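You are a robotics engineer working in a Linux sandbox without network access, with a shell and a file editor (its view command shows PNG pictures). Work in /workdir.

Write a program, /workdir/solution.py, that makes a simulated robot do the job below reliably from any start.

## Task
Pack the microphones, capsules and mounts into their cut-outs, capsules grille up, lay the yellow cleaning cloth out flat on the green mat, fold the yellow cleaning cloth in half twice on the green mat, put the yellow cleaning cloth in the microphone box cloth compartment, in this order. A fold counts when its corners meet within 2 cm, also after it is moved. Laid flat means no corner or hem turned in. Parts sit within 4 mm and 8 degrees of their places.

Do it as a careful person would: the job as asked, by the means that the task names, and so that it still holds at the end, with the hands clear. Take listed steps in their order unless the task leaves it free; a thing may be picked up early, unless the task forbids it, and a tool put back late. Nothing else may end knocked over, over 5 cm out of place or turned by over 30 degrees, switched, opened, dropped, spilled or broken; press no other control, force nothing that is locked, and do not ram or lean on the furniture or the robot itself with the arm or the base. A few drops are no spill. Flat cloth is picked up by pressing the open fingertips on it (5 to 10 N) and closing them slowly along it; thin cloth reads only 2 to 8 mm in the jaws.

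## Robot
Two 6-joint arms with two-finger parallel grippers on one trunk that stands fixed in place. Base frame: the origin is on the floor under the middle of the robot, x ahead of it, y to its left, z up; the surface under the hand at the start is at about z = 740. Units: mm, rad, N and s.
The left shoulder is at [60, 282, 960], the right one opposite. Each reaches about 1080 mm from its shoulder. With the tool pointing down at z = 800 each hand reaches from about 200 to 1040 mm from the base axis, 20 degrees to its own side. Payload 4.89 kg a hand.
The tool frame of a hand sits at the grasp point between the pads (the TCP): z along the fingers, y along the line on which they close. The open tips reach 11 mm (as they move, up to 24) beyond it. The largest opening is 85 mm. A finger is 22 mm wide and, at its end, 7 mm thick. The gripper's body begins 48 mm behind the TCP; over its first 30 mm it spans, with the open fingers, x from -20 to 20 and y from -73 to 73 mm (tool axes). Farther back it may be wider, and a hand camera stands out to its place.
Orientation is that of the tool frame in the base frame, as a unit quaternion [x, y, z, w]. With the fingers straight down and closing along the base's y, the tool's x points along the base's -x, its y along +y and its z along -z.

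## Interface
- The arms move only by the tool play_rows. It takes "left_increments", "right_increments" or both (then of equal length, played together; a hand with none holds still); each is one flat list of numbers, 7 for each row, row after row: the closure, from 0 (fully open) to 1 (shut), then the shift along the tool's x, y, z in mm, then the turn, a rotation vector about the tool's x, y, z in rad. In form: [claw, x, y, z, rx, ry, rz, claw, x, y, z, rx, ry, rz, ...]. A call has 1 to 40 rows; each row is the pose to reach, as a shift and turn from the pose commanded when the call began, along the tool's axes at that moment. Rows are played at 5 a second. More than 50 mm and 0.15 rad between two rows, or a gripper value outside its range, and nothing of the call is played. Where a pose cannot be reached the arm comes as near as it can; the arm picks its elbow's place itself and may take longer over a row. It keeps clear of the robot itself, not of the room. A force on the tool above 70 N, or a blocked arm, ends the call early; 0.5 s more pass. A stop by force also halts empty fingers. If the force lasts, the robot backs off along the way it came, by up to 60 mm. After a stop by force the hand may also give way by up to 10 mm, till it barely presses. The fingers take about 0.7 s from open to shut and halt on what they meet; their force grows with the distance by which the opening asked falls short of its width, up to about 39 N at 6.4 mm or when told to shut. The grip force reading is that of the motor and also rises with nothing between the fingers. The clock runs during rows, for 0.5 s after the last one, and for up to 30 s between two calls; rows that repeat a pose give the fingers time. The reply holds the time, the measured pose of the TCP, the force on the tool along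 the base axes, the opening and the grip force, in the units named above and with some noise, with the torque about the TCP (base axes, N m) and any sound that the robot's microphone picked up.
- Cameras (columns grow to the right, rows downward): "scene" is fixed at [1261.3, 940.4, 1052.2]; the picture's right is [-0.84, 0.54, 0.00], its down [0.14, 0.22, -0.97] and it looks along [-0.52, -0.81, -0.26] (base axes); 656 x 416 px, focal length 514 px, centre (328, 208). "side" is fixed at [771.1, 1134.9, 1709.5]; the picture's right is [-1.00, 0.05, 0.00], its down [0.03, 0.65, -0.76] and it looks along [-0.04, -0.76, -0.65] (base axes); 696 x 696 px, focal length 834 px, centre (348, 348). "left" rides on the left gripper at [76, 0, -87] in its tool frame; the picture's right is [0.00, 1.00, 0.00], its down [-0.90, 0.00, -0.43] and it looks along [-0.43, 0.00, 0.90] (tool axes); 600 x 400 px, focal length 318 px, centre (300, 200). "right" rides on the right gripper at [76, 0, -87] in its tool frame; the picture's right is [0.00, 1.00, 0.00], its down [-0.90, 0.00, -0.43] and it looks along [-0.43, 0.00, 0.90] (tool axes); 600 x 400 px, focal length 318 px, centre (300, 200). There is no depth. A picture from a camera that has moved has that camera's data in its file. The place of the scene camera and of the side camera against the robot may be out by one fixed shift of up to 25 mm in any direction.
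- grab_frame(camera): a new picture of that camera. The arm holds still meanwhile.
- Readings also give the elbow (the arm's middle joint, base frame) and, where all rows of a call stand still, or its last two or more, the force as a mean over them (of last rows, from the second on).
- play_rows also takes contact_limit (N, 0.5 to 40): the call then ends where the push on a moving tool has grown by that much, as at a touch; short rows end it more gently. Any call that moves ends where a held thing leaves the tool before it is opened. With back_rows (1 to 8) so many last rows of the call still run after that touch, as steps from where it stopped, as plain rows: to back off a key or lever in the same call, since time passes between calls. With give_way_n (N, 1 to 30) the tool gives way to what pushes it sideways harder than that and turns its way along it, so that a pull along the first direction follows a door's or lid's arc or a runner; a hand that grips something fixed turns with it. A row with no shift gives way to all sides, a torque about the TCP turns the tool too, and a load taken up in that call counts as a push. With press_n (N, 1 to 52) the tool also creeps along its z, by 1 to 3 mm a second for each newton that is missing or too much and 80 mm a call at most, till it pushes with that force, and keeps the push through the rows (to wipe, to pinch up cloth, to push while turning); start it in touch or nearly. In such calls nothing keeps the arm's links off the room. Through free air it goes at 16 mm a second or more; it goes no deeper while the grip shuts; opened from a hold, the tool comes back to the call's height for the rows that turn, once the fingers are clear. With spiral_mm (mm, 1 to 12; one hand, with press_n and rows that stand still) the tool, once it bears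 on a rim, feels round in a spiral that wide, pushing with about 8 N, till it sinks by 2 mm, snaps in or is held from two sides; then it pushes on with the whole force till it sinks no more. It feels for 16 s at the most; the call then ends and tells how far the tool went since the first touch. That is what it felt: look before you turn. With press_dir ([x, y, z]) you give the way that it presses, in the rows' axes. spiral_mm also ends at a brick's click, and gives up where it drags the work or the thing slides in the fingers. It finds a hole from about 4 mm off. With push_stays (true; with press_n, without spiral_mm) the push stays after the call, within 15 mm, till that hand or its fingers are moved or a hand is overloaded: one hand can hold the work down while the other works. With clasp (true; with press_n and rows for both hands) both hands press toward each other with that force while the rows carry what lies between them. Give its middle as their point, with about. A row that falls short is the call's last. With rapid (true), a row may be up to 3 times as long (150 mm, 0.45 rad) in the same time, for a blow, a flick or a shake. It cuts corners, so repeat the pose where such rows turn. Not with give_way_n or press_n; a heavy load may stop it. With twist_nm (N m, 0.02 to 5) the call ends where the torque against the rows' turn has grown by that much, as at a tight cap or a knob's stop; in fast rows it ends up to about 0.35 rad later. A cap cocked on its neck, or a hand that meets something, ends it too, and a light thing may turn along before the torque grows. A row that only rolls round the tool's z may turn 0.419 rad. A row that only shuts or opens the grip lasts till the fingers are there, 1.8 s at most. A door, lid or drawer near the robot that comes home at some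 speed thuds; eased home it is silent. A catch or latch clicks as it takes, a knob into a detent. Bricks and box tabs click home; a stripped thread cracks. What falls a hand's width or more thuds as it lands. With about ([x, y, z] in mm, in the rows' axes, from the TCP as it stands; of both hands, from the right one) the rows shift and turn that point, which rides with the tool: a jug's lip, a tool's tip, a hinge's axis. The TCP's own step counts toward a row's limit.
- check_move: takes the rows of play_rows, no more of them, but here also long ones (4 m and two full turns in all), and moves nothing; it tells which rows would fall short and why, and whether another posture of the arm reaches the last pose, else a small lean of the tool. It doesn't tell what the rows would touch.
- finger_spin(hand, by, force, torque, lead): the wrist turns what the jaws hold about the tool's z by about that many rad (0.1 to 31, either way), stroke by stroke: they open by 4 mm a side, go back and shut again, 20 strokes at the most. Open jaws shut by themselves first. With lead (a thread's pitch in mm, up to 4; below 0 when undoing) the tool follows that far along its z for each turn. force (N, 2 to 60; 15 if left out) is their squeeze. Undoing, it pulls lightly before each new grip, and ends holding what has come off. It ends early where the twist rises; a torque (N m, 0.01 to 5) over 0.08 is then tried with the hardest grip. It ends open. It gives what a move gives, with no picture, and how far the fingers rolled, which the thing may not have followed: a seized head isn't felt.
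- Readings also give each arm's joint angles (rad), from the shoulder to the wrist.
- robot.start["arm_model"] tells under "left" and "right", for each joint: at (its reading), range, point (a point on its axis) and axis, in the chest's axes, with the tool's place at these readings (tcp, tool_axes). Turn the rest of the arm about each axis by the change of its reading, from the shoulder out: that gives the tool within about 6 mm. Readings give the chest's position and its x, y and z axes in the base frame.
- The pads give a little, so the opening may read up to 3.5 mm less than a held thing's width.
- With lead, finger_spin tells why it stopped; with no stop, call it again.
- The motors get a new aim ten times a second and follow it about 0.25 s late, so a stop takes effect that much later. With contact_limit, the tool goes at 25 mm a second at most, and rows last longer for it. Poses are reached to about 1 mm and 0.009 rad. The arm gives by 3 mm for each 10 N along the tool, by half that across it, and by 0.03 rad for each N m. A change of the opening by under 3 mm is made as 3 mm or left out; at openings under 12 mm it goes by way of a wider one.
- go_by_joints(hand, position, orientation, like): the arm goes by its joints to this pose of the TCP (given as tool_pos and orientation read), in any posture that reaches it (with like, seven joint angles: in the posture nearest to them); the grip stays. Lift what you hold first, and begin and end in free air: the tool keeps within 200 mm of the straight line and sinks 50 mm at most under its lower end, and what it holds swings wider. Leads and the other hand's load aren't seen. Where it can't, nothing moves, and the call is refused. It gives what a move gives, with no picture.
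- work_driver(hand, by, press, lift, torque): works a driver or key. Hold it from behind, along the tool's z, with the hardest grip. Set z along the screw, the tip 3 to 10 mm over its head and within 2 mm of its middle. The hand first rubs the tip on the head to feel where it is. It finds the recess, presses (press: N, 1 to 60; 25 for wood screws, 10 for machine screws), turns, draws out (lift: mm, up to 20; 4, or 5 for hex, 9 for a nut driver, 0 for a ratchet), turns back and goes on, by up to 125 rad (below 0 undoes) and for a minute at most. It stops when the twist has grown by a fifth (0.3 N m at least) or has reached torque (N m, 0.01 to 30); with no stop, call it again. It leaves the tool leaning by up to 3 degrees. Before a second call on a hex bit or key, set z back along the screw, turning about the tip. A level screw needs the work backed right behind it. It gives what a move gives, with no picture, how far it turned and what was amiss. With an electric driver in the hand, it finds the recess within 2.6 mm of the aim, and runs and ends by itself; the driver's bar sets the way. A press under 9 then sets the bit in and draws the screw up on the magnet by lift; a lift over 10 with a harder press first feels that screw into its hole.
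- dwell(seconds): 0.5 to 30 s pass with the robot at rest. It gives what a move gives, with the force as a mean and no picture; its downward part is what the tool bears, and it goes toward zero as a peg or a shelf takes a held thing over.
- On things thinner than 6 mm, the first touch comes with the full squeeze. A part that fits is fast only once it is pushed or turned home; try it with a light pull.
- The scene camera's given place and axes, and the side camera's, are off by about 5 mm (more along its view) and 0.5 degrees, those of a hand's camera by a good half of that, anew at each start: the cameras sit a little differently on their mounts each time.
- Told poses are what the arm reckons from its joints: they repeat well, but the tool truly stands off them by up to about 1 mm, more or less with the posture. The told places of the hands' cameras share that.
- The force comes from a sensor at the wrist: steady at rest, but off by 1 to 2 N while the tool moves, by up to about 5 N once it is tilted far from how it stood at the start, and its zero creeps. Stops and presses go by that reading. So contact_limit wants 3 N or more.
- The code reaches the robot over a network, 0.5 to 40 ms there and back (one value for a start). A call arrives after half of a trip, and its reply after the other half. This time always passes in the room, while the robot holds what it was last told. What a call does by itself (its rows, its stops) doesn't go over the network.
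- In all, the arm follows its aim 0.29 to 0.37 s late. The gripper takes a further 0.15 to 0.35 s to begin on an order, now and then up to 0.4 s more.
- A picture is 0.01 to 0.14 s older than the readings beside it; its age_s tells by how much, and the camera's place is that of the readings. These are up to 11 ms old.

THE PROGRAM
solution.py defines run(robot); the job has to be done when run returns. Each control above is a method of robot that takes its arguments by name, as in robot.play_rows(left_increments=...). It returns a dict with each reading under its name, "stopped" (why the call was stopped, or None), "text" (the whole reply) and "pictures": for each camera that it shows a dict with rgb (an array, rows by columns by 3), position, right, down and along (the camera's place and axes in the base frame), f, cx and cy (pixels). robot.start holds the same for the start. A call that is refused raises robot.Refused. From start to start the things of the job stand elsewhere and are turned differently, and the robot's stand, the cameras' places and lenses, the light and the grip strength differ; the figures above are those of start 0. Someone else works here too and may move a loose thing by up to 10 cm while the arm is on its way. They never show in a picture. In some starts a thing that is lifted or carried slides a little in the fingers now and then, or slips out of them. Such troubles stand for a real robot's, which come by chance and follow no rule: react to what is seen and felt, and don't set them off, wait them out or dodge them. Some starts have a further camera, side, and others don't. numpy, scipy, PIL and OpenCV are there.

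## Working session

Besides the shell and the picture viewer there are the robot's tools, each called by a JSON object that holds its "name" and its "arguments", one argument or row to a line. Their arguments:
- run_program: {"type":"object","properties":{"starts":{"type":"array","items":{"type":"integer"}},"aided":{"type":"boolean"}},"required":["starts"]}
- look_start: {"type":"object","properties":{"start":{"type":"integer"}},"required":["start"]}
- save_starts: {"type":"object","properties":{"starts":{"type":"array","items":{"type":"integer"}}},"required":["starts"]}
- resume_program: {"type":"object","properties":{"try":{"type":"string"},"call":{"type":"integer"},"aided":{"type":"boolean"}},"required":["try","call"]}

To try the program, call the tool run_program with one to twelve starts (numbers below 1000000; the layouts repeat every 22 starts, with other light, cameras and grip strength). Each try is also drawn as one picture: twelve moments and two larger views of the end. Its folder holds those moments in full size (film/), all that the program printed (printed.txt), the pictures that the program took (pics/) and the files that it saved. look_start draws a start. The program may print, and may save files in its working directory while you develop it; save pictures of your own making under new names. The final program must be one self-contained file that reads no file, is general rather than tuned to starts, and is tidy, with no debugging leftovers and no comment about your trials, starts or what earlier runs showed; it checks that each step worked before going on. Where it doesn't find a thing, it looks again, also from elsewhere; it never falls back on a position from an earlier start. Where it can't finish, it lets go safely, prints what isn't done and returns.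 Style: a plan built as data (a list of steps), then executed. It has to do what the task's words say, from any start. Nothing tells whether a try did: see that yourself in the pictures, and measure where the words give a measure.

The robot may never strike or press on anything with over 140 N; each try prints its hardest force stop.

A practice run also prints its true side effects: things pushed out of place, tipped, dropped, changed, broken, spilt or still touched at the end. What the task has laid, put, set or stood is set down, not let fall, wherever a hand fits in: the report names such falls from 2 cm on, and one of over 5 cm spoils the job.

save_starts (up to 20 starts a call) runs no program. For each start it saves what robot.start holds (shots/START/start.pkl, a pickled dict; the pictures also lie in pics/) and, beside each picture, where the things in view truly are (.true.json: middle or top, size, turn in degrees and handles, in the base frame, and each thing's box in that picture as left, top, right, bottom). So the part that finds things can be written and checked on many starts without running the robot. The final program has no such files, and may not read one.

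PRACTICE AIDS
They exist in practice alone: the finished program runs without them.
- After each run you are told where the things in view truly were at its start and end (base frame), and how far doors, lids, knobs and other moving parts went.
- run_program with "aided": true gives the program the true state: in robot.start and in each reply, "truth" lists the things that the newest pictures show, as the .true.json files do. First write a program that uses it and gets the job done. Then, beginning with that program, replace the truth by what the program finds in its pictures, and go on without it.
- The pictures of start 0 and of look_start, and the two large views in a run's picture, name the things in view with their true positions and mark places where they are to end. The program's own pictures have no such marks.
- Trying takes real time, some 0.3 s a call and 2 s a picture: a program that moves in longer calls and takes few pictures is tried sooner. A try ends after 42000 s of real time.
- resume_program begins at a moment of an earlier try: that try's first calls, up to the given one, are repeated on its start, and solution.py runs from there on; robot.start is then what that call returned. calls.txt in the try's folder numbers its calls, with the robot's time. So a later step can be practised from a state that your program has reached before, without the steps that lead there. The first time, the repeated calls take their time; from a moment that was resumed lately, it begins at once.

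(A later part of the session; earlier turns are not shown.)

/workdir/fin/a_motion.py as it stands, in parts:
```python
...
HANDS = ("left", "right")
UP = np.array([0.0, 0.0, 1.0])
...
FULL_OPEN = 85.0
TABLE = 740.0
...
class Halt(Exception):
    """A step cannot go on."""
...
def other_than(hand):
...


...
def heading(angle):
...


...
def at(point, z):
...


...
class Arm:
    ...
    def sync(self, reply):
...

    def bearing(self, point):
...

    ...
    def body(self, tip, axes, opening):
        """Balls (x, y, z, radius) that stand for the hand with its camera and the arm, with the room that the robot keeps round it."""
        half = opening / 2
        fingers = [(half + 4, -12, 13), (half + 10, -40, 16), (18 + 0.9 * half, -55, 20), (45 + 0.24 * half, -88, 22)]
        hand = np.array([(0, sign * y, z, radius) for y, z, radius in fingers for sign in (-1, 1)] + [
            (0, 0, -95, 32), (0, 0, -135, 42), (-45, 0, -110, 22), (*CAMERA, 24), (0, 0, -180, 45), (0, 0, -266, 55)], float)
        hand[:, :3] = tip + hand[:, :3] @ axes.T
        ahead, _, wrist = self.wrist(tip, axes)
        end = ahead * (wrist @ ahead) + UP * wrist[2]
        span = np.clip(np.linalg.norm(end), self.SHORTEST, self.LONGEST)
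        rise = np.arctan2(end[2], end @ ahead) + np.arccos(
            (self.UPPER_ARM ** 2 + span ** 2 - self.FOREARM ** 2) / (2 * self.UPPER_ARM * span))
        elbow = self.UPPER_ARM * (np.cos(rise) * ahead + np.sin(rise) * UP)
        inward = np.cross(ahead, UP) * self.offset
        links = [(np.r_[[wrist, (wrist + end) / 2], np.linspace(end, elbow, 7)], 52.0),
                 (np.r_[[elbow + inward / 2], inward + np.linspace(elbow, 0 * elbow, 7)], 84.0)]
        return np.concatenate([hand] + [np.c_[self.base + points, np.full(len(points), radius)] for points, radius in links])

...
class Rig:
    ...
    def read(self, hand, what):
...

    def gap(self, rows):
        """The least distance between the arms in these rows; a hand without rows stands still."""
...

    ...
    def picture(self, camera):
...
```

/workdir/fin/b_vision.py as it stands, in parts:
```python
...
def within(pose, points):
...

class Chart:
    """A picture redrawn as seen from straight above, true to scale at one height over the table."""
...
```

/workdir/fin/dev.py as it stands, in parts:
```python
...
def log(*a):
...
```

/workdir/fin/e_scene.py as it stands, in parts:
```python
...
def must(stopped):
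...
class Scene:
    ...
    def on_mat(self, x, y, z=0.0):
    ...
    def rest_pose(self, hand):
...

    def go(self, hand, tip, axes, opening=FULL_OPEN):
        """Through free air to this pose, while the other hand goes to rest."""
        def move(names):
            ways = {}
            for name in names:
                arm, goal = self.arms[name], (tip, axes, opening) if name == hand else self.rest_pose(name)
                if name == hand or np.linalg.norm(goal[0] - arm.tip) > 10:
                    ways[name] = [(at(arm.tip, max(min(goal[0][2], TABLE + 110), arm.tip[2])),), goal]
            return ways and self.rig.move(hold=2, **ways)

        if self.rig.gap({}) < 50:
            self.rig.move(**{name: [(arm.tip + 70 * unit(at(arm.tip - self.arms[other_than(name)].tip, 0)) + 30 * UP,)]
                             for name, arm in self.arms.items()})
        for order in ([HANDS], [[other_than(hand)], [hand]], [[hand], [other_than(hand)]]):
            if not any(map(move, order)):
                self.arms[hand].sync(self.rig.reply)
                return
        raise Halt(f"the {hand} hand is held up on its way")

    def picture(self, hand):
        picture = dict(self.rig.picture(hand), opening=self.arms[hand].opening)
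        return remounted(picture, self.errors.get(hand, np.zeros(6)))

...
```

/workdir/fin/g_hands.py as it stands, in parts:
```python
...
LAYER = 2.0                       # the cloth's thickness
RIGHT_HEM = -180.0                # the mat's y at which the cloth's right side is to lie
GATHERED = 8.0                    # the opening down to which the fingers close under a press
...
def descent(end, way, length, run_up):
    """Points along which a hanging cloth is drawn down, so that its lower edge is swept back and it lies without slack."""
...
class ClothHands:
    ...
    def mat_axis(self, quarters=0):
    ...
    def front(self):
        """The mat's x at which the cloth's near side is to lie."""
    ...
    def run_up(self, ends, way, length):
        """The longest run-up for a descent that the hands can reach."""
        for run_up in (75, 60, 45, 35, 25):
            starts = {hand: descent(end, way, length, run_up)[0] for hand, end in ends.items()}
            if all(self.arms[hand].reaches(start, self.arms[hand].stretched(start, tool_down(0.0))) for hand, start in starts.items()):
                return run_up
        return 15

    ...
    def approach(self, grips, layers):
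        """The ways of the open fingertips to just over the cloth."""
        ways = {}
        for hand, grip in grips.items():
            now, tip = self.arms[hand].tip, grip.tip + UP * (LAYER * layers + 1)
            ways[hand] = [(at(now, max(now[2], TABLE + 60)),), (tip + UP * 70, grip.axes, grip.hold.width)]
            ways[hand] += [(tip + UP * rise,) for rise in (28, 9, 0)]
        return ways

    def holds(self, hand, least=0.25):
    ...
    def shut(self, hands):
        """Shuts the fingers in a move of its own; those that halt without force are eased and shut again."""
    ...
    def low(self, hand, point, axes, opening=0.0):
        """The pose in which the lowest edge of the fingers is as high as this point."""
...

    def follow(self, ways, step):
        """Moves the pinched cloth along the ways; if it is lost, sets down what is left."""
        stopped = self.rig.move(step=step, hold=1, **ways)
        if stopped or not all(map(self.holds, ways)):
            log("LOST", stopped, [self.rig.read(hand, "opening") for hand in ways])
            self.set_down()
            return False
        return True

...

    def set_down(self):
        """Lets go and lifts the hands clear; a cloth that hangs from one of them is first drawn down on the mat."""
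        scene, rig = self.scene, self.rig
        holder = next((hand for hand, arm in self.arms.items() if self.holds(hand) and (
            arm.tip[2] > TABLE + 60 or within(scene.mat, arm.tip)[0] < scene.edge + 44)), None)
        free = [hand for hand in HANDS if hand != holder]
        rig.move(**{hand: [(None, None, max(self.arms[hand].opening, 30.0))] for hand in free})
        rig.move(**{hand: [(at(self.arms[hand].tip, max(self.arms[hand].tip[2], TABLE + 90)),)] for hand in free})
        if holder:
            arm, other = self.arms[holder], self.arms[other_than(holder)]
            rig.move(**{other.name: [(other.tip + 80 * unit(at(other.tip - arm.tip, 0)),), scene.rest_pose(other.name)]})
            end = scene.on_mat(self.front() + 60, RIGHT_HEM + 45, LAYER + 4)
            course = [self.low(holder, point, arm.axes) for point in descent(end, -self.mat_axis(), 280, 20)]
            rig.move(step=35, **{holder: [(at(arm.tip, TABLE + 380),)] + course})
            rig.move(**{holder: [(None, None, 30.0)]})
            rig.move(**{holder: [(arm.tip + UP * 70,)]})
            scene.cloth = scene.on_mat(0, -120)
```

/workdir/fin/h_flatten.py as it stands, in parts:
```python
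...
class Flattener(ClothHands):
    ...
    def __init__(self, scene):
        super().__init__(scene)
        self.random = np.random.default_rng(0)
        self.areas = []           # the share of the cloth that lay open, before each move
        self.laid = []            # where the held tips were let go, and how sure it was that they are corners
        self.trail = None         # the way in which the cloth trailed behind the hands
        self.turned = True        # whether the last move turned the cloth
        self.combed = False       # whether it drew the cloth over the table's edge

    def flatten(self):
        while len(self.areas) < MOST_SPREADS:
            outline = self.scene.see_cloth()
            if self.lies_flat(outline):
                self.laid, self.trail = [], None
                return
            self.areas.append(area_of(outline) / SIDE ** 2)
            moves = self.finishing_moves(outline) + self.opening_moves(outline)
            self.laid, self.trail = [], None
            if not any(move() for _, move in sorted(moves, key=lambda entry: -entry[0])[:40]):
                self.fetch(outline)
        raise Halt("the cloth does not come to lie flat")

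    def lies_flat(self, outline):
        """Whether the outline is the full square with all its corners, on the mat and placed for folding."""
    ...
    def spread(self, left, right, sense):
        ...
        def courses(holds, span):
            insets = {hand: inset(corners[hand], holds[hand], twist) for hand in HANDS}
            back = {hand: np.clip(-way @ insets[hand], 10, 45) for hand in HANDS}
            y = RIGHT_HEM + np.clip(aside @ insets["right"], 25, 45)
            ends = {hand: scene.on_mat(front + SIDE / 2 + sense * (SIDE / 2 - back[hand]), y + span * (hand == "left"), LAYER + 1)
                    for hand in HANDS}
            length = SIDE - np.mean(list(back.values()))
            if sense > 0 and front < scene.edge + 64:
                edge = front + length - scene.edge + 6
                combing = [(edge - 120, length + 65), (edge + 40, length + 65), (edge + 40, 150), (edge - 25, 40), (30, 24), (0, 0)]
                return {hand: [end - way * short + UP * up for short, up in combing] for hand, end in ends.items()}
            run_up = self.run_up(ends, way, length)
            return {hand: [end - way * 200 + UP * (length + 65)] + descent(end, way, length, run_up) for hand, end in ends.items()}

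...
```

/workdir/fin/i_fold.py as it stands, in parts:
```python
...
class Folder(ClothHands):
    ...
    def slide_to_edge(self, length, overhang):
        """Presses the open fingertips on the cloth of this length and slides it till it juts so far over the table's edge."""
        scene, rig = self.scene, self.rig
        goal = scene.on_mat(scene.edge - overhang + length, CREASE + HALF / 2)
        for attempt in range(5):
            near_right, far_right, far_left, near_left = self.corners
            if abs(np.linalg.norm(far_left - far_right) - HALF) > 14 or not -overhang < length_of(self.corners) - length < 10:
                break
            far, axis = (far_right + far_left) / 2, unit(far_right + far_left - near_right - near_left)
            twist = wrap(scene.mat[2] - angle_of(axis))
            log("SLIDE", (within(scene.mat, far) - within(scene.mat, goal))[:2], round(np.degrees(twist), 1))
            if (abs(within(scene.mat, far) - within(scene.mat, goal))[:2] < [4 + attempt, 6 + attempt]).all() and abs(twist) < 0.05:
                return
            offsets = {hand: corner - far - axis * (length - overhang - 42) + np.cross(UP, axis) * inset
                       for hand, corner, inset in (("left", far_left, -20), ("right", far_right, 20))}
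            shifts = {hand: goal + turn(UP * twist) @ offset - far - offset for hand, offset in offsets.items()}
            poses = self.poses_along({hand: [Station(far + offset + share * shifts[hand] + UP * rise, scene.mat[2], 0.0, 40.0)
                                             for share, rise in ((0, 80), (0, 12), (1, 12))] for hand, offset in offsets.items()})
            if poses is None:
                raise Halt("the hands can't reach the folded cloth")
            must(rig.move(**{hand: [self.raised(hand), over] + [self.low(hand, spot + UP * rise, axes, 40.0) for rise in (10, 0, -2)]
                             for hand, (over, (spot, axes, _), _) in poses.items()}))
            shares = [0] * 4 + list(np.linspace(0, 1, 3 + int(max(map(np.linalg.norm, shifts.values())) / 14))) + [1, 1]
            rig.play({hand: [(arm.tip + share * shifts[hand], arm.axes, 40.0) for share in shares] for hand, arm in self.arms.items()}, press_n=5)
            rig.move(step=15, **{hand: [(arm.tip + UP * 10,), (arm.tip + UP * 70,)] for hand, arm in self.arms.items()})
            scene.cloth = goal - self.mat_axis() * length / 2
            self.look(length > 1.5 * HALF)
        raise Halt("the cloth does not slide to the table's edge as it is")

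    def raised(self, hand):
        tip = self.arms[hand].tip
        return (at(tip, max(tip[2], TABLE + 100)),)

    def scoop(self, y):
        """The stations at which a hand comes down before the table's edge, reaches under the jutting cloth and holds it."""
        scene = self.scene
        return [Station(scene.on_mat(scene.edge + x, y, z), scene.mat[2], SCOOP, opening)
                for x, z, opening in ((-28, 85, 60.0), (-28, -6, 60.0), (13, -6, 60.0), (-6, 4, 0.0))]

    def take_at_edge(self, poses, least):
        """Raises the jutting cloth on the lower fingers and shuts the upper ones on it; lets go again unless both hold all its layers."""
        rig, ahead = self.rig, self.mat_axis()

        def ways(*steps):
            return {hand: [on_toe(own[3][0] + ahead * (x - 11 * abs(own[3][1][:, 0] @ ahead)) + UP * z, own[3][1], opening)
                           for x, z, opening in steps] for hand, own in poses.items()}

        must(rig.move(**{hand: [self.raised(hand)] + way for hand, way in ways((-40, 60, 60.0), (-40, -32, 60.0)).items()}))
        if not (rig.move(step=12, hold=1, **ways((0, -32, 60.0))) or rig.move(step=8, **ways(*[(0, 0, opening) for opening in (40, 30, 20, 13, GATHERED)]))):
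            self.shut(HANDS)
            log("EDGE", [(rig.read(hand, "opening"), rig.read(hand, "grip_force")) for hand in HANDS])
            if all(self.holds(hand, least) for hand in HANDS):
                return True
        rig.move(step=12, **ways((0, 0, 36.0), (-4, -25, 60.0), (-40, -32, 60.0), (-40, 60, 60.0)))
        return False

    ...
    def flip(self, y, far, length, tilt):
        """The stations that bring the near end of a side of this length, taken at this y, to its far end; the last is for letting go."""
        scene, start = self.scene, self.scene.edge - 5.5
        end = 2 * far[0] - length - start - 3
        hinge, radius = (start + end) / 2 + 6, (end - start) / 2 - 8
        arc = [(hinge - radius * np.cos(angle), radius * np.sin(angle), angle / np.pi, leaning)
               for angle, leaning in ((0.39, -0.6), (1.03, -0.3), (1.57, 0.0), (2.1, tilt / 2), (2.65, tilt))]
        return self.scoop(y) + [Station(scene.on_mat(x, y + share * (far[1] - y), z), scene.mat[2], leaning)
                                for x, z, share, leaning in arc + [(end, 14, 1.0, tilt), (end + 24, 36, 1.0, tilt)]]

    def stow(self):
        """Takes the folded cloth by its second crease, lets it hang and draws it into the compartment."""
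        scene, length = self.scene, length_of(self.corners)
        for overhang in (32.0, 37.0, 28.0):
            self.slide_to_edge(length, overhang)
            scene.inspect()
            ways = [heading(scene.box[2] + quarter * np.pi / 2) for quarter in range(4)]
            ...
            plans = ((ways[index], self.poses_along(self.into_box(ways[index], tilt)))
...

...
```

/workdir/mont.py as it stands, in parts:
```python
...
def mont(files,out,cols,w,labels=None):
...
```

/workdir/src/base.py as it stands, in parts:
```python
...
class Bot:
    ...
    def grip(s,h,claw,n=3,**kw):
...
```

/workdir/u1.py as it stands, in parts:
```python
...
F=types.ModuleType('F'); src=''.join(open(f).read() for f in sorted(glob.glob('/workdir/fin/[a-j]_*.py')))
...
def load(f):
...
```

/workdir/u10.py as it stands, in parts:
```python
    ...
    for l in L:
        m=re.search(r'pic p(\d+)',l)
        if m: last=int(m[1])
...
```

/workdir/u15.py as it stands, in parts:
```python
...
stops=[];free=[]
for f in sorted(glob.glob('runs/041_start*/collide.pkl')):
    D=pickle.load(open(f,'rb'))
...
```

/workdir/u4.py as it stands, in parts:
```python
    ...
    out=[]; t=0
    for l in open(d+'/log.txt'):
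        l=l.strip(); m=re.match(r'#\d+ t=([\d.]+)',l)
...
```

```bash
cd /workdir; python3 - <<'EOF'
def sub(f,a,b):
    s=open('fin/'+f).read(); assert s.count(a)==1,(f,a,s.count(a)); open('fin/'+f,'w').write(s.replace(a,b))
sub('a_motion.py',"np.linspace(elbow, 0 * elbow, 7)], 84.0)]","np.linspace(elbow, 0 * elbow, 7)], 90.0)]")
# travel
s=open('fin/e_scene.py').read()
old=s[s.index("    def go(self, hand, tip, axes, opening=FULL_OPEN):"):s.index("    def picture(self, hand):")]
new='''    def make_room(self):
        """Moves the hands apart, the way that leaves the most room between the arms."""
        shifts = [{hand: [(arm.tip + sign * 70 * heading(angle) + 30 * UP, arm.axes, arm.opening)]
                   for sign, (hand, arm) in zip((1, -1), self.arms.items())} for angle in np.arange(12) * np.pi / 6]
        any(not self.rig.move(**shift) for shift in sorted(shifts, key=self.rig.gap, reverse=True)[:3])

    def travel(self, hand, tip, axes, opening):
        """Through free air to this pose, while the other hand goes to rest; tells whether it got there."""
        def move(names):
            ways = {}
            for name in names:
                arm, goal = self.arms[name], (tip, axes, opening) if name == hand else self.rest_pose(name)
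                if name == hand or np.linalg.norm(goal[0] - arm.tip) > 10:
                    ways[name] = [(at(arm.tip, max(min(goal[0][2], TABLE + 110), arm.tip[2])),), goal]
            return ways and self.rig.move(hold=2, **ways)

        for least in (50, 150):
            if self.rig.gap({}) < least:
                self.make_room()
            for order in ([HANDS], [[other_than(hand)], [hand]], [[hand], [other_than(hand)]]):
                if not any(map(move, order)):
                    self.arms[hand].sync(self.rig.reply)
                    return True
        return False

    def go(self, hand, tip, axes):
        if not self.travel(hand, tip, axes, FULL_OPEN):
            raise Halt(f"the {hand} hand is held up on its way")

'''
new=new.replace('''        any(not self.rig.move(**shift) for shift in sorted(shifts, key=self.rig.gap, reverse=True)[:3])
''','''        for shift in sorted(shifts, key=self.rig.gap, reverse=True)[:3]:
            if not self.rig.move(**shift):
                return
''')
open('fin/e_scene.py','w').write(s.replace(old,new))
# run-up margin
sub('g_hands.py','''            starts = {hand: descent(end, way, length, run_up)[0] for hand, end in ends.items()}
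''','''            starts = {hand: descent(end, way, length, run_up)[0] + 15 * heading(self.arms[hand].bearing(end)) for hand, end in ends.items()}
''')
# low second approach
sub('g_hands.py','''            ways[hand] = [(at(now, max(now[2], TABLE + 60)),), (tip + UP * 70, grip.axes, grip.hold.width)]
            ways[hand] += [(tip + UP * rise,) for rise in (28, 9, 0)]
''','''            ways[hand] = [(tip + UP * rise, grip.axes, grip.hold.width) for rise in (70, 28, 9, 0)]
            ways[hand] = ways[hand][2:] if np.linalg.norm(now - tip) < 25 else [(at(now, max(now[2], TABLE + 60)),)] + ways[hand]
''')
s=open('fin/g_hands.py').read()
s=s[:s.index("    def set_down(self):")]+'''    def set_down(self):
        """Lets go and lifts the hands clear; a cloth that hangs from them is first drawn down on the mat."""
        scene, rig = self.scene, self.rig
        depths = {hand: within(scene.mat, arm.tip)[0] - scene.edge for hand, arm in self.arms.items() if self.holds(hand)}
        holder = next((hand for hand, depth in depths.items() if depth < 44 or self.arms[hand].tip[2] > TABLE + 60), None)
        if holder and min(depths.values()) < 150:
            inward = (150 - min(depths.values())) * self.mat_axis()
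            rig.move(step=25, **{hand: [self.raised(hand), (self.raised(hand)[0] + inward,)] for hand in HANDS})
        free = [hand for hand in HANDS if hand != holder]
        rig.move(**{hand: [(None, None, max(self.arms[hand].opening, 30.0))] for hand in free})
        rig.move(**{hand: [self.raised(hand)] for hand in free})
        if holder:
            arm, end = self.arms[holder], scene.on_mat(self.front() + 60, RIGHT_HEM + 45, LAYER + 4)
            scene.travel(holder, at(arm.tip, TABLE + 380), arm.axes, 0.0)
            if rig.move(step=35, **{holder: [self.low(holder, point, arm.axes) for point in descent(end, -self.mat_axis(), 280, 20)]}):
                rig.move(step=5, options={"contact_limit": 5}, **{holder: [(at(arm.tip, TABLE + 30),)]})
            rig.move(**{holder: [(None, None, 30.0)]})
            rig.move(**{holder: [self.raised(holder)]})
            scene.cloth = scene.on_mat(0, -120)
'''
s=s.replace('''    def follow(self, ways, step):''','''    def raised(self, hand):
        tip = self.arms[hand].tip
        return (at(tip, max(tip[2], TABLE + 100)),)

    def follow(self, ways, step):''')
open('fin/g_hands.py','w').write(s)
sub('i_fold.py','''    def raised(self, hand):
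        tip = self.arms[hand].tip
        return (at(tip, max(tip[2], TABLE + 100)),)

''','')
# forced spread
sub('h_flatten.py','''        self.combed = False       # whether it drew the cloth over the table's edge
''','''        self.combed = False       # whether it drew the cloth over the table's edge
        self.accepted = None      # the number of moves after which it last lay flat
''')
sub('h_flatten.py','''            if self.lies_flat(outline):
                self.laid, self.trail = [], None
''','''            if self.lies_flat(outline) and self.accepted != len(self.areas):
                self.laid, self.trail, self.accepted = [], None, len(self.areas)
''')
sub('h_flatten.py',"(edge + 40, length + 65), (edge + 40, 150)","(edge + 40, length + 45), (edge + 40, 150)")
# slide
sub('i_fold.py',"self.low(hand, spot + UP * rise, axes, 40.0) for rise in (10, 0, -2)]","self.low(hand, at(spot, TABLE + rise), axes, 40.0) for rise in (25, 12, 4, 4)]")
sub('i_fold.py',"shares = [0] * 4 + list(","shares = [0] * 7 + list(")
sub('i_fold.py',"for share in shares] for hand, arm in self.arms.items()}, press_n=5)","for share in shares] for hand, arm in self.arms.items()}, press_n=6)")
# scoop
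sub('i_fold.py',"((-28, 85, 60.0), (-28, -6, 60.0), (13, -6, 60.0), (-6, 4, 0.0))]","((-20, 85, 70.0), (-20, -15, 70.0), (22, -15, 70.0), (-6, 4, 0.0))]")
s=open('fin/i_fold.py').read()
old=s[s.index("        must(rig.move(**{hand: [self.raised(hand)] + way"):s.index("            self.shut(HANDS)")]
new='''        must(rig.move(**{hand: [self.raised(hand)] + way for hand, way in ways((-40, 60, 70.0), (-40, -40, 70.0)).items()}))
        rising = [(0, -34, 70.0), (-8, -22, 62.0), (-8, -8, 48.0)] + [(0, 0, opening) for opening in (36, 28, 20, 13, GATHERED)]
        if not (rig.move(step=12, hold=1, **ways((0, -40, 70.0))) or rig.move(step=8, **ways(*rising))):
'''
s=s.replace(old,new).replace("ways((0, 0, 36.0), (-4, -25, 60.0), (-40, -32, 60.0), (-40, 60, 60.0))","ways((0, 0, 36.0), (-4, -30, 70.0), (-40, -40, 70.0), (-40, 60, 70.0))")
s=s.replace("end = 2 * far[0] - length - start - 3","end = 2 * far[0] - length - start + 1").replace("for overhang in (32.0, 37.0, 28.0):","for overhang in (28.0, 33.0, 25.0):")
open('fin/i_fold.py','w').write(s)
EOF
python3 u17.py | cut -c1-150 | head -15; ./build.sh dev; OMP_NUM_THREADS=1 python3 fake6.py
```

```text
12 -0.08 ['0/3', '0/8', '0/11', '0/3', '0/8', '0/17', '0/3', '0/8', '0/17', '0/3', '0/8', '0/17']
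12 -0.04 ['0/3', '0/8', '0/17', '0/3', '0/8', '0/17', '0/3', '0/8', '0/17', '0/3', '0/8', '0/17']
12 0 ['0/3', '0/8', '0/17', '0/3', '0/8', '0/17', '0/3', '0/8', '0/17', '0/3', '0/8', '0/17']
12 0.04 ['0/3', '0/8', '0/17', '0/3', '0/8', '0/17', '0/3', '0/8', '0/17', '0/3', '0/8', '0/17']
12 0.08 ['0/3', '0/8', '0/17', '0/3', '0/8', '0/17', '0/3', '0/8', '0/17', '0/3', '0/8', '0/11']
1 -0.08 ['0/3', '0/8', '0/11', '0/3', '0/8', '0/11', '0/3', '0/8', '0/17', '0/3', '0/8', '0/17']
1 -0.04 ['0/3', '0/8', '0/17', '0/3', '0/8', '0/17', '0/3', '0/8', '0/17', '0/3', '0/8', '0/17']
1 0 ['0/3', '0/8', '0/17', '0/3', '0/8', '0/17', '0/3', '0/8', '0/17', '0/3', '0/8', '0/17']
1 0.04 ['0/3', '0/8', '0/17', '0/3', '0/8', '0/17', '0/3', '0/8', '0/17', '0/3', '0/8', '0/17']
1 0.08 ['0/3', '0/8', '0/17', '0/3', '0/8', '0/17', '0/3', '0/8', '0/17', '0/3', '0/8', '0/11']
0 -0.08 ['0/0', '0/0', '0/0', '0/0', '0/0', '0/0', '0/0', '0/0', '0/0', '0/0', '0/0', '0/0']
0 -0.04 ['0/0', '0/0', '0/0', '0/0', '0/0', '0/0', '0/0', '0/0', '0/0', '0/0', '0/0', '0/0']
0 0 ['0/0', '0/0', '0/0', '0/0', '0/0', '0/0', '0/0', '0/0', '0/0', '0/0', '0/0', '0/0']
0 0.04 ['0/0', '0/0', '0/0', '0/0', '0/0', '0/0', '0/0', '0/0', '0/0', '0/0', '0/0', '0/1']
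0 0.08 ['0/0', '0/0', '0/0', '0/0', '0/0', '0/0', '0/0', '0/0', '0/0', '0/0', '0/0', '0/1']
0 t=294 cpu=15 parking [ -55.  -421.1] [ 75.5 -41.7 -62.9   0. ]; edge -213.0; DRAW; S-1 -36; S1 90; S1 0; S-1 0; POSES [0.22, 0.15]; POSES [0.34, 0.5]; POSES [0.22, 0.16]; POSES [0.27, 0.21]; STOW -4 180 -0.5; Traceback (most recent call last):;   File "/workdir/solution.py", line 1908, in run;   File "/workdir/solution.py", line 1906, in main;   File "/workdir/solution.py", line 1841, in run;   File "/workdir/solution.py", line 1816, in execute;   File "/workdir/solution.py", line 1839, in <lambda>; TypeError: Scene.go() takes 4 positional arguments but 5 were given
1 t=318 cpu=12 parking [  61.5 -365.4] [143.4 -94.7 -10.  -10. ]; edge -213.0; DRAW; S-1 -36; S1 90; S1 0; S-1 0; POSES [0.22, 0.15]; POSES [0.23, 0.5]; POSES [0.22, 0.15]; POSES [0.19, 0.2]; POSES [0.2, 0.52]; STOW 91 0 0.5; Traceback (most recent call last):;   File "/workdir/solution.py", line 1908, in run;   File "/workdir/solution.py", line 1906, in main;   File "/workdir/solution.py", line 1841, in run;   File "/workdir/solution.py", line 1816, in execute;   File "/workdir/solution.py", line 1839, in <lambda>; TypeError: Scene.go() takes 4 positional arguments but 5 were given
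2 t=320 cpu=12 parking [  -3.7 -373.7] [ 257.6 -166.9  -39.6  -20. ]; edge -213.0; DRAW; S-1 -36; S1 90; S1 0; S-1 0; POSES [0.22, 0.15]; POSES [0.18, 0.5]; POSES [0.22, 0.15]; POSES [0.19, 0.2]; POSES [0.23, 0.52]; STOW 93 0 0.5; Traceback (most recent call last):;   File "/workdir/solution.py", line 1908, in run;   File "/workdir/solution.py", line 1906, in main;   File "/workdir/solution.py", line 1841, in run;   File "/workdir/solution.py", line 1816, in execute;   File "/workdir/solution.py", line 1839, in <lambda>; TypeError: Scene.go() takes 4 positional arguments but 5 were given
3 t=319 cpu=15 parking [  60.5 -368. ] [ 186.4 -127.3   -0.1   -5. ]; edge -213.0; DRAW; S-1 -36; S1 90; S1 0; S-1 0; POSES [0.22, 0.15]; POSES [0.18, 0.5]; POSES [0.22, 0.15]; POSES [0.19, 0.2]; POSES [0.2, 0.52]; STOW 93 0 0.5; Traceback (most recent call last):;   File "/workdir/solution.py", line 1908, in run;   File "/workdir/solution.py", line 1906, in main;   File "/workdir/solution.py", line 1841, in run;   File "/workdir/solution.py", line 1816, in execute;   File "/workdir/solution.py", line 1839, in <lambda>; TypeError: Scene.go() takes 4 positional arguments but 5 were given
4 t=315 cpu=12 parking [   9.1 -367.7] [153.7 -85.6 -64.3  10. ]; edge -213.0; DRAW; S-1 -36; S1 90; S1 0; S-1 0; POSES [0.22, 0.15]; POSES [0.34, 0.5]; POSES [0.22, 0.16]; POSES [0.22, 0.15]; POSES [0.17, 0.34]; STOW 92 0 0.5; Traceback (most recent call last):;   File "/workdir/solution.py", line 1908, in run;   File "/workdir/solution.py", line 1906, in main;   File "/workdir/solution.py", line 1841, in run;   File "/workdir/solution.py", line 1816, in execute;   File "/workdir/solution.py", line 1839, in <lambda>; TypeError: Scene.go() takes 4 positional arguments but 5 were given
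5 t=317 cpu=11 parking [  12.5 -371.8] [ 403.8 -149.2   -0.7   70. ]; edge -213.0; DRAW; S-1 -36; S1 90; S1 0; S-1 0; POSES [0.22, 0.15]; POSES [0.34, 0.5]; POSES [0.22, 0.16]; POSES [0.22, 0.15]; POSES [0.17, 0.34]; STOW 93 0 0.5; Traceback (most recent call last):;   File "/workdir/solution.py", line 1908, in run;   File "/workdir/solution.py", line 1906, in main;   File "/workdir/solution.py", line 1841, in run;   File "/workdir/solution.py", line 1816, in execute;   File "/workdir/solution.py", line 1839, in <lambda>; TypeError: Scene.go() takes 4 positional arguments but 5 were given
6 t=316 cpu=12 parking [ -24.1 -366. ] [ 188.9 -108.9 -108.9   10. ]; edge -213.0; DRAW; S-1 -36; S1 90; S1 0; S-1 0; POSES [0.22, 0.15]; POSES [0.34, 0.5]; POSES [0.22, 0.16]; POSES [0.22, 0.15]; POSES [0.18, 0.33]; STOW 90 180 0.5; Traceback (most recent call last):;   File "/workdir/solution.py", line 1908, in run;   File "/workdir/solution.py", line 1906, in main;   File "/workdir/solution.py", line 1841, in run;   File "/workdir/solution.py", line 1816, in execute;   File "/workdir/solution.py", line 1839, in <lambda>; TypeError: Scene.go() takes 4 positional arguments but 5 were given
7 t=299 cpu=13 parking [ -35.8 -426.6] [ 343.8 -163.9 -121.8  -40. ]; edge -213.0; DRAW; S-1 -36; S1 90; S1 0; S-1 0; POSES [0.22, 0.15]; POSES [0.34, 0.5]; POSES [0.22, 0.16]; POSES [0.27, 0.21]; STOW -9 0 -0.5; Traceback (most recent call last):;   File "/workdir/solution.py", line 1908, in run;   File "/workdir/solution.py", line 1906, in main;   File "/workdir/solution.py", line 1841, in run;   File "/workdir/solution.py", line 1816, in execute;   File "/workdir/solution.py", line 1839, in <lambda>; TypeError: Scene.go() takes 4 positional arguments but 5 were given
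8 t=316 cpu=14 parking [  11.5 -364.7] [ 204.1 -126.6   21.9  -10. ]; edge -213.0; DRAW; S-1 -36; S1 90; S1 0; S-1 0; POSES [0.22, 0.15]; POSES [0.34, 0.5]; POSES [0.22, 0.16]; POSES [0.22, 0.15]; POSES [0.17, 0.34]; STOW 92 0 0.5; Traceback (most recent call last):;   File "/workdir/solution.py", line 1908, in run;   File "/workdir/solution.py", line 1906, in main;   File "/workdir/solution.py", line 1841, in run;   File "/workdir/solution.py", line 1816, in execute;   File "/workdir/solution.py", line 1839, in <lambda>; TypeError: Scene.go() takes 4 positional arguments but 5 were given
9 t=323 cpu=15 parking [  55.2 -365.1] [275.7 -84.8 -42.5 -50. ]; edge -213.0; DRAW; S-1 -36; S1 90; S1 0; S-1 0; POSES [0.22, 0.15]; POSES [0.23, 0.5]; POSES [0.22, 0.15]; POSES [0.19, 0.2]; POSES [0.2, 0.52]; STOW 91 0 0.5; Traceback (most recent call last):;   File "/workdir/solution.py", line 1908, in run;   File "/workdir/solution.py", line 1906, in main;   File "/workdir/solution.py", line 1841, in run;   File "/workdir/solution.py", line 1816, in execute;   File "/workdir/solution.py", line 1839, in <lambda>; TypeError: Scene.go() takes 4 positional arguments but 5 were given
10 t=323 cpu=20 parking [ 115.8 -364.7] [288.9 -91.9 -91.9  40. ]; edge -213.0; DRAW; S-1 -36; S1 90; S1 0; S-1 0; POSES [0.22, 0.15]; POSES [0.41, 0.6]; POSES [0.22, 0.16]; POSES [0.22, 0.15]; POSES [0.17, 0.43]; STOW 92 180 0.5; Traceback (most recent call last):;   File "/workdir/solution.py", line 1908, in run;   File "/workdir/solution.py", line 1906, in main;   File "/workdir/solution.py", line 1841, in run;   File "/workdir/solution.py", line 1816, in execute;   File "/workdir/solution.py", line 1839, in <lambda>; TypeError: Scene.go() takes 4 positional arguments but 5 were given
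11 t=323 cpu=11 parking [ 156.5 -363.4] [ 294.2  -43.  -106.8  -45. ]; edge -213.0; DRAW; S-1 -36; S1 90; S1 0; S-1 0; POSES [0.22, 0.15]; POSES [0.23, 0.5]; POSES [0.22, 0.15]; POSES [0.19, 0.2]; POSES [0.2, 0.52]; STOW 92 180 0.5; Traceback (most recent call last):;   File "/workdir/solution.py", line 1908, in run;   File "/workdir/solution.py", line 1906, in main;   File "/workdir/solution.py", line 1841, in run;   File "/workdir/solution.py", line 1816, in execute;   File "/workdir/solution.py", line 1839, in <lambda>; TypeError: Scene.go() takes 4 positional arguments but 5 were given
12 t=309 cpu=12 parking [ -16.3 -375.3] [ 309.6 -106.7  -43.2  -50. ]; edge -213.0; DRAW; S-1 -36; S1 90; S1 0; S-1 0; POSES [0.22, 0.15]; POSES [0.23, 0.5]; POSES [0.22, 0.15]; POSES [0.2, 0.52]; STOW 95 0 0.5; Traceback (most recent call last):;   File "/workdir/solution.py", line 1908, in run;   File "/workdir/solution.py", line 1906, in main;   File "/workdir/solution.py", line 1841, in run;   File "/workdir/solution.py", line 1816, in execute;   File "/workdir/solution.py", line 1839, in <lambda>; TypeError: Scene.go() takes 4 positional arguments but 5 were given
13 t=315 cpu=14 parking [  90.3 -369.1] [ 66.5 -24.  -24.    0. ]; edge -213.0; DRAW; S-1 -36; S1 90; S1 0; S-1 0; POSES [0.22, 0.15]; POSES [0.18, 0.5]; POSES [0.22, 0.15]; POSES [0.19, 0.2]; POSES [0.23, 0.52]; STOW 93 180 0.5; Traceback (most recent call last):;   File "/workdir/solution.py", line 1908, in run;   File "/workdir/solution.py", line 1906, in main;   File "/workdir/solution.py", line 1841, in run;   File "/workdir/solution.py", line 1816, in execute;   File "/workdir/solution.py", line 1839, in <lambda>; TypeError: Scene.go() takes 4 positional arguments but 5 were given
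14 t=315 cpu=14 parking [   6.3 -363.9] [351.8 -96.9 -75.6  60. ]; edge -213.0; DRAW; S-1 -36; S1 90; S1 0; S-1 0; POSES [0.22, 0.15]; POSES [0.34, 0.5]; POSES [0.22, 0.16]; POSES [0.22, 0.15]; POSES [0.17, 0.34]; STOW 89 0 0.5; Traceback (most recent call last):;   File "/workdir/solution.py", line 1908, in run;   File "/workdir/solution.py", line 1906, in main;   File "/workdir/solution.py", line 1841, in run;   File "/workdir/solution.py", line 1816, in execute;   File "/workdir/solution.py", line 1839, in <lambda>; TypeError: Scene.go() takes 4 positional arguments but 5 were given
15 t=327 cpu=9 parking [  92.9 -368. ] [215.7   0.  -90.   30. ]; edge -213.0; S-1 0; S1 144; S1 90; S1 0; S-1 0; POSES [0.19, 0.18]; POSES [0.23, 0.32]; POSES [0.19, 0.18]; POSES [0.14, 0.22]; POSES [0.14, 0.22]; POSES [0.23, 0.52]; STOW 93 180 0.5; Traceback (most recent call last):;   File "/workdir/solution.py", line 1908, in run;   File "/workdir/solution.py", line 1906, in main;   File "/workdir/solution.py", line 1841, in run;   File "/workdir/solution.py", line 1816, in execute;   File "/workdir/solution.py", line 1839, in <lambda>; TypeError: Scene.go() takes 4 positional arguments but 5 were given
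16 t=315 cpu=16 parking [  90.6 -365.9] [130.2 -42.4 -84.9   5. ]; edge -213.0; DRAW; S-1 -36; S1 90; S1 0; S-1 0; POSES [0.17, 0.2]; POSES [0.34, 0.5]; POSES [0.22, 0.16]; POSES [0.22, 0.15]; POSES [0.17, 0.34]; STOW 92 180 0.5; Traceback (most recent call last):;   File "/workdir/solution.py", line 1908, in run;   File "/workdir/solution.py", line 1906, in main;   File "/workdir/solution.py", line 1841, in run;   File "/workdir/solution.py", line 1816, in execute;   File "/workdir/solution.py", line 1839, in <lambda>; TypeError: Scene.go() takes 4 positional arguments but 5 were given
17 t=312 cpu=12 parking [ -45.6 -423.7] [ 220.1 -132.9 -175.4    0. ]; edge -213.0; DRAW; S-1 -36; S1 90; S1 0; S-1 0; POSES [0.22, 0.15]; POSES [0.34, 0.5]; POSES [0.22, 0.16]; POSES [0.22, 0.15]; POSES [0.27, 0.21]; STOW -5 180 -0.5; Traceback (most recent call last):;   File "/workdir/solution.py", line 1908, in run;   File "/workdir/solution.py", line 1906, in main;   File "/workdir/solution.py", line 1841, in run;   File "/workdir/solution.py", line 1816, in execute;   File "/workdir/solution.py", line 1839, in <lambda>; TypeError: Scene.go() takes 4 positional arguments but 5 were given
18 t=317 cpu=14 parking [  54.1 -366.7] [161.4 -82.   45.3   5. ]; edge -213.0; DRAW; S-1 -36; S1 90; S1 0; S-1 0; POSES [0.22, 0.15]; POSES [0.18, 0.5]; POSES [0.22, 0.15]; POSES [0.19, 0.2]; POSES [0.23, 0.52]; STOW 93 0 0.5; Traceback (most recent call last):;   File "/workdir/solution.py", line 1908, in run;   File "/workdir/solution.py", line 1906, in main;   File "/workdir/solution.py", line 1841, in run;   File "/workdir/solution.py", line 1816, in execute;   File "/workdir/solution.py", line 1839, in <lambda>; TypeError: Scene.go() takes 4 positional arguments but 5 were given
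19 t=327 cpu=10 parking [ 113.5 -365.2] [348.1 -48.1 -90.5 -65. ]; edge -213.0; FETCH left; S-1 -36; S1 90; S1 0; S-1 0; POSES [0.22, 0.15]; POSES [0.18, 0.5]; POSES [0.22, 0.15]; POSES [0.19, 0.2]; POSES [0.23, 0.52]; STOW 92 180 0.5; Traceback (most recent call last):;   File "/workdir/solution.py", line 1908, in run;   File "/workdir/solution.py", line 1906, in main;   File "/workdir/solution.py", line 1841, in run;   File "/workdir/solution.py", line 1816, in execute;   File "/workdir/solution.py", line 1839, in <lambda>; TypeError: Scene.go() takes 4 positional arguments but 5 were given
20 t=311 cpu=13 parking [  87.4 -367.5] [ 92.1 -46.  -24.8  10. ]; edge -213.0; DRAW; S-1 -36; S1 90; S1 0; S-1 0; POSES [0.22, 0.16]; POSES [0.57, 0.65]; POSES [0.22, 0.16]; POSES [0.22, 0.15]; POSES [0.23, 0.21]; STOW 91 180 0.5; Traceback (most recent call last):;   File "/workdir/solution.py", line 1908, in run;   File "/workdir/solution.py", line 1906, in main;   File "/workdir/solution.py", line 1841, in run;   File "/workdir/solution.py", line 1816, in execute;   File "/workdir/solution.py", line 1839, in <lambda>; TypeError: Scene.go() takes 4 positional arguments but 5 were given
21 t=315 cpu=10 parking [  17.  -367.6] [ 250.1 -106.7  -43.2   35. ]; edge -213.0; DRAW; S-1 -36; S1 90; S1 0; S-1 0; POSES [0.22, 0.15]; POSES [0.34, 0.5]; POSES [0.22, 0.16]; POSES [0.22, 0.15]; POSES [0.17, 0.34]; STOW 92 0 0.5; Traceback (most recent call last):;   File "/workdir/solution.py", line 1908, in run;   File "/workdir/solution.py", line 1906, in main;   File "/workdir/solution.py", line 1841, in run;   File "/workdir/solution.py", line 1816, in execute;   File "/workdir/solution.py", line 1839, in <lambda>; TypeError: Scene.go() takes 4 positional arguments but 5 were given
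EXC TypeError('Scene.go() takes 4 positional arguments but 5 were given')
EXC TypeError('Scene.go() takes 4 positional arguments but 5 were given')
EXC TypeError('Scene.go() takes 4 positional arguments but 5 were given')
EXC TypeError('Scene.go() takes 4 positional arguments but 5 were given')
EXC TypeError('Scene.go() takes 4 positional arguments but 5 were given')
EXC TypeError('Scene.go() takes 4 positional arguments but 5 were given')
EXC TypeError('Scene.go() takes 4 positional arguments but 5 were given')
EXC TypeError('Scene.go() takes 4 positional arguments but 5 were given')
EXC TypeError('Scene.go() takes 4 positional arguments but 5 were given')
EXC TypeError('Scene.go() takes 4 positional arguments but 5 were given')
EXC TypeError('Scene.go() takes 4 positional arguments but 5 were given')
EXC TypeError('Scene.go() takes 4 positional arguments but 5 were given')
EXC TypeError('Scene.go() takes 4 positional arguments but 5 were given')
EXC TypeError('Scene.go() takes 4 positional arguments but 5 were given')
EXC TypeError('Scene.go() takes 4 positional arguments but 5 were given')
EXC TypeError('Scene.go() takes 4 positional arguments but 5 were given')
EXC TypeError('Scene.go() takes 4 positional arguments but 5 were given')
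EXC TypeError('Scene.go() takes 4 positional arguments but 5 were given')
EXC TypeError('Scene.go() takes 4 positional arguments but 5 were given')
EXC TypeError('Scene.go() takes 4 positional arguments but 5 were given')
EXC TypeError('Scene.go() takes 4 positional arguments but 5 were given')
EXC TypeError('Scene.go() takes 4 positional arguments but 5 were given')
```

```bash
cd /workdir; sed -i 's/    def go(self, hand, tip, axes):/    def go(self, hand, tip, axes, opening=FULL_OPEN):/; s/if not self.travel(hand, tip, axes, FULL_OPEN):/if not self.travel(hand, tip, axes, opening):/' fin/e_scene.py; grep -m2 '^AT' runs/041_start2223/log.txt | cut -c1-600; cat > u20.py <<'EOF'
from u1 import *
import re
for d in sorted(glob.glob('runs/041_start*')):
    L=open(d+'/log.txt').read().split('\n'); out=[]
    for i,l in enumerate(L):
        if l.startswith('AT'):
            t=eval(l[3:l.rindex('}')+1]); w=l[l.rindex('}')+1:]
            pic=next(re.search(r'pic p(\d+)',x)[1] for x in L[i:] if ' pic p' in x)
            out.append(f"p{int(pic)} {t['name'].split()[-1][:3]} {np.array(w.strip(' []').split(),float).round().astype(int).tolist()} t{t.get('tilt')}")
    print(d[-4:],' | '.join(out))
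EOF
python3 u20.py
```

```text
AT {'name': 'pencil microphone', 'centre': [823.0, 22.0, 759.0], 'size': [20.0, 20.0, 120.0], 'yaw': 145.0, 'tilt': 90, 'foot_top_z': [746.0, 771.0]} [-23.8  99.9  19. ]
AT {'name': 'microphone capsule', 'centre': [633.0, 65.0, 768.0], 'size': [21.0, 21.0, 28.0], 'yaw': -96.0, 'tilt': 88, 'foot_top_z': [753.0, 783.0]} [ 45.3 -82.4  28. ]
2223 p10 mic [-24, 100, 19] t90 | p13 cap [45, -82, 28] t88 | p16 mou [99, -79, 26] t79 | p21 mic [-36, 22, 18] t90
2225 p10 mic [-41, -78, 24] t85 | p13 cap [106, 4, 18] t90 | p16 mou [79, -67, 34] t0 | p21 mic [-27, 9, 19] t90
2226 p10 mic [-37, -14, 19] t90 | p13 cap [38, -64, 32] t0 | p16 mou [75, 18, 20] t121 | p21 mic [-41, 9, 30] t101
2228 p10 mic [-27, 59, 18] t90 | p13 cap [-11, -81, 22] t180 | p17 cap [85, -1, 19] t90 | p21 mic [-64, -114, 28] t90
2230 p10 mic [-26, 60, 18] t90 | p13 cap [66, 8, 22] t0 | p16 mou [57, -59, 40] t19 | p19 cap [62, -58, 32] t0
2231 p10 mic [-34, -14, 33] t104 | p13 cap [78, 58, 22] t0 | p16 mou [37, -74, 34] t0 | p19 cap [90, -66, 24] t119 | p22 mou [60, -98, 34] t0 | p25 mic [-39, -86, 29] t90
2233 p10 mic [-25, 59, 19] t90 | p13 cap [50, -59, 32] t0 | p16 mou [68, 8, 24] t90 | p20 mou [14, -56, 34] t0 | p23 mic [-38, -71, 28] t90
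2235 p10 mic [-37, -23, 34] t106 | p13 cap [78, -20, 19] t90 | p16 mou [0, 0, 18] t90 | p19 cap [23, -22, 19] t90 | p22 mou [86, -124, 34] t0
2238 p10 mic [-62, -120, 29] t90 | p13 cap [23, -124, 28] t90 | p16 mou [-54, -2, 24] t0 | p19 cap [56, -82, 32] t0 | p22 mou [34, -77, 34] t0 | p25 mic [-35, 15, 19] t90
2239 p10 mic [-45, -80, 18] t90 | p13 cap [88, 16, 19] t90 | p16 mou [40, -16, 24] t0 | p19 cap [78, 73, 22] t0 | p22 mou [10, -61, 40] t22 | p25 mic [-17, 27, 19] t90
```

```bash
cd /workdir; cat > u21.py <<'EOF'
"""u21.py RUN cols half scale s:p,p ... top views round box (or round the tool for close-ups)"""
from u1 import *
from mont import mont
ims=[];labs=[]; half=float(sys.argv[3]); sc=float(sys.argv[4])
for a in sys.argv[5:]:
  s,ks=a.split(':')
  for k in map(int,ks.split(',')):
    p=load(glob.glob(f'runs/{sys.argv[1]}_start{s}/p{k:03d}_*.pkl')[0])
    b=[t for t in p['truth'] if t['name']=='microphone box'][0]; box=np.r_[b['centre'][:2],np.radians(b['yaw'])]
    if half<150: box=np.r_[p['reading'][p['hand']+'_tool_pos'][:2],box[2]]
    ch=F.Chart(p,box,half,22,sc); ims.append(np.clip(ch.rgb*1.3,0,255).astype(np.uint8)); labs.append(f'{s}:{k}')
mont(ims,'v/a.jpg',int(sys.argv[2]),len(ims[0]),labs)
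EOF
python3 u21.py 041 4 60 .3 2223:13,16 2225:13,16 2226:13,16 2228:13,17 2230:16 2231:19 2233:16 2235:13,16,19 2238:13 2239:22
```

```text
(no output)
```

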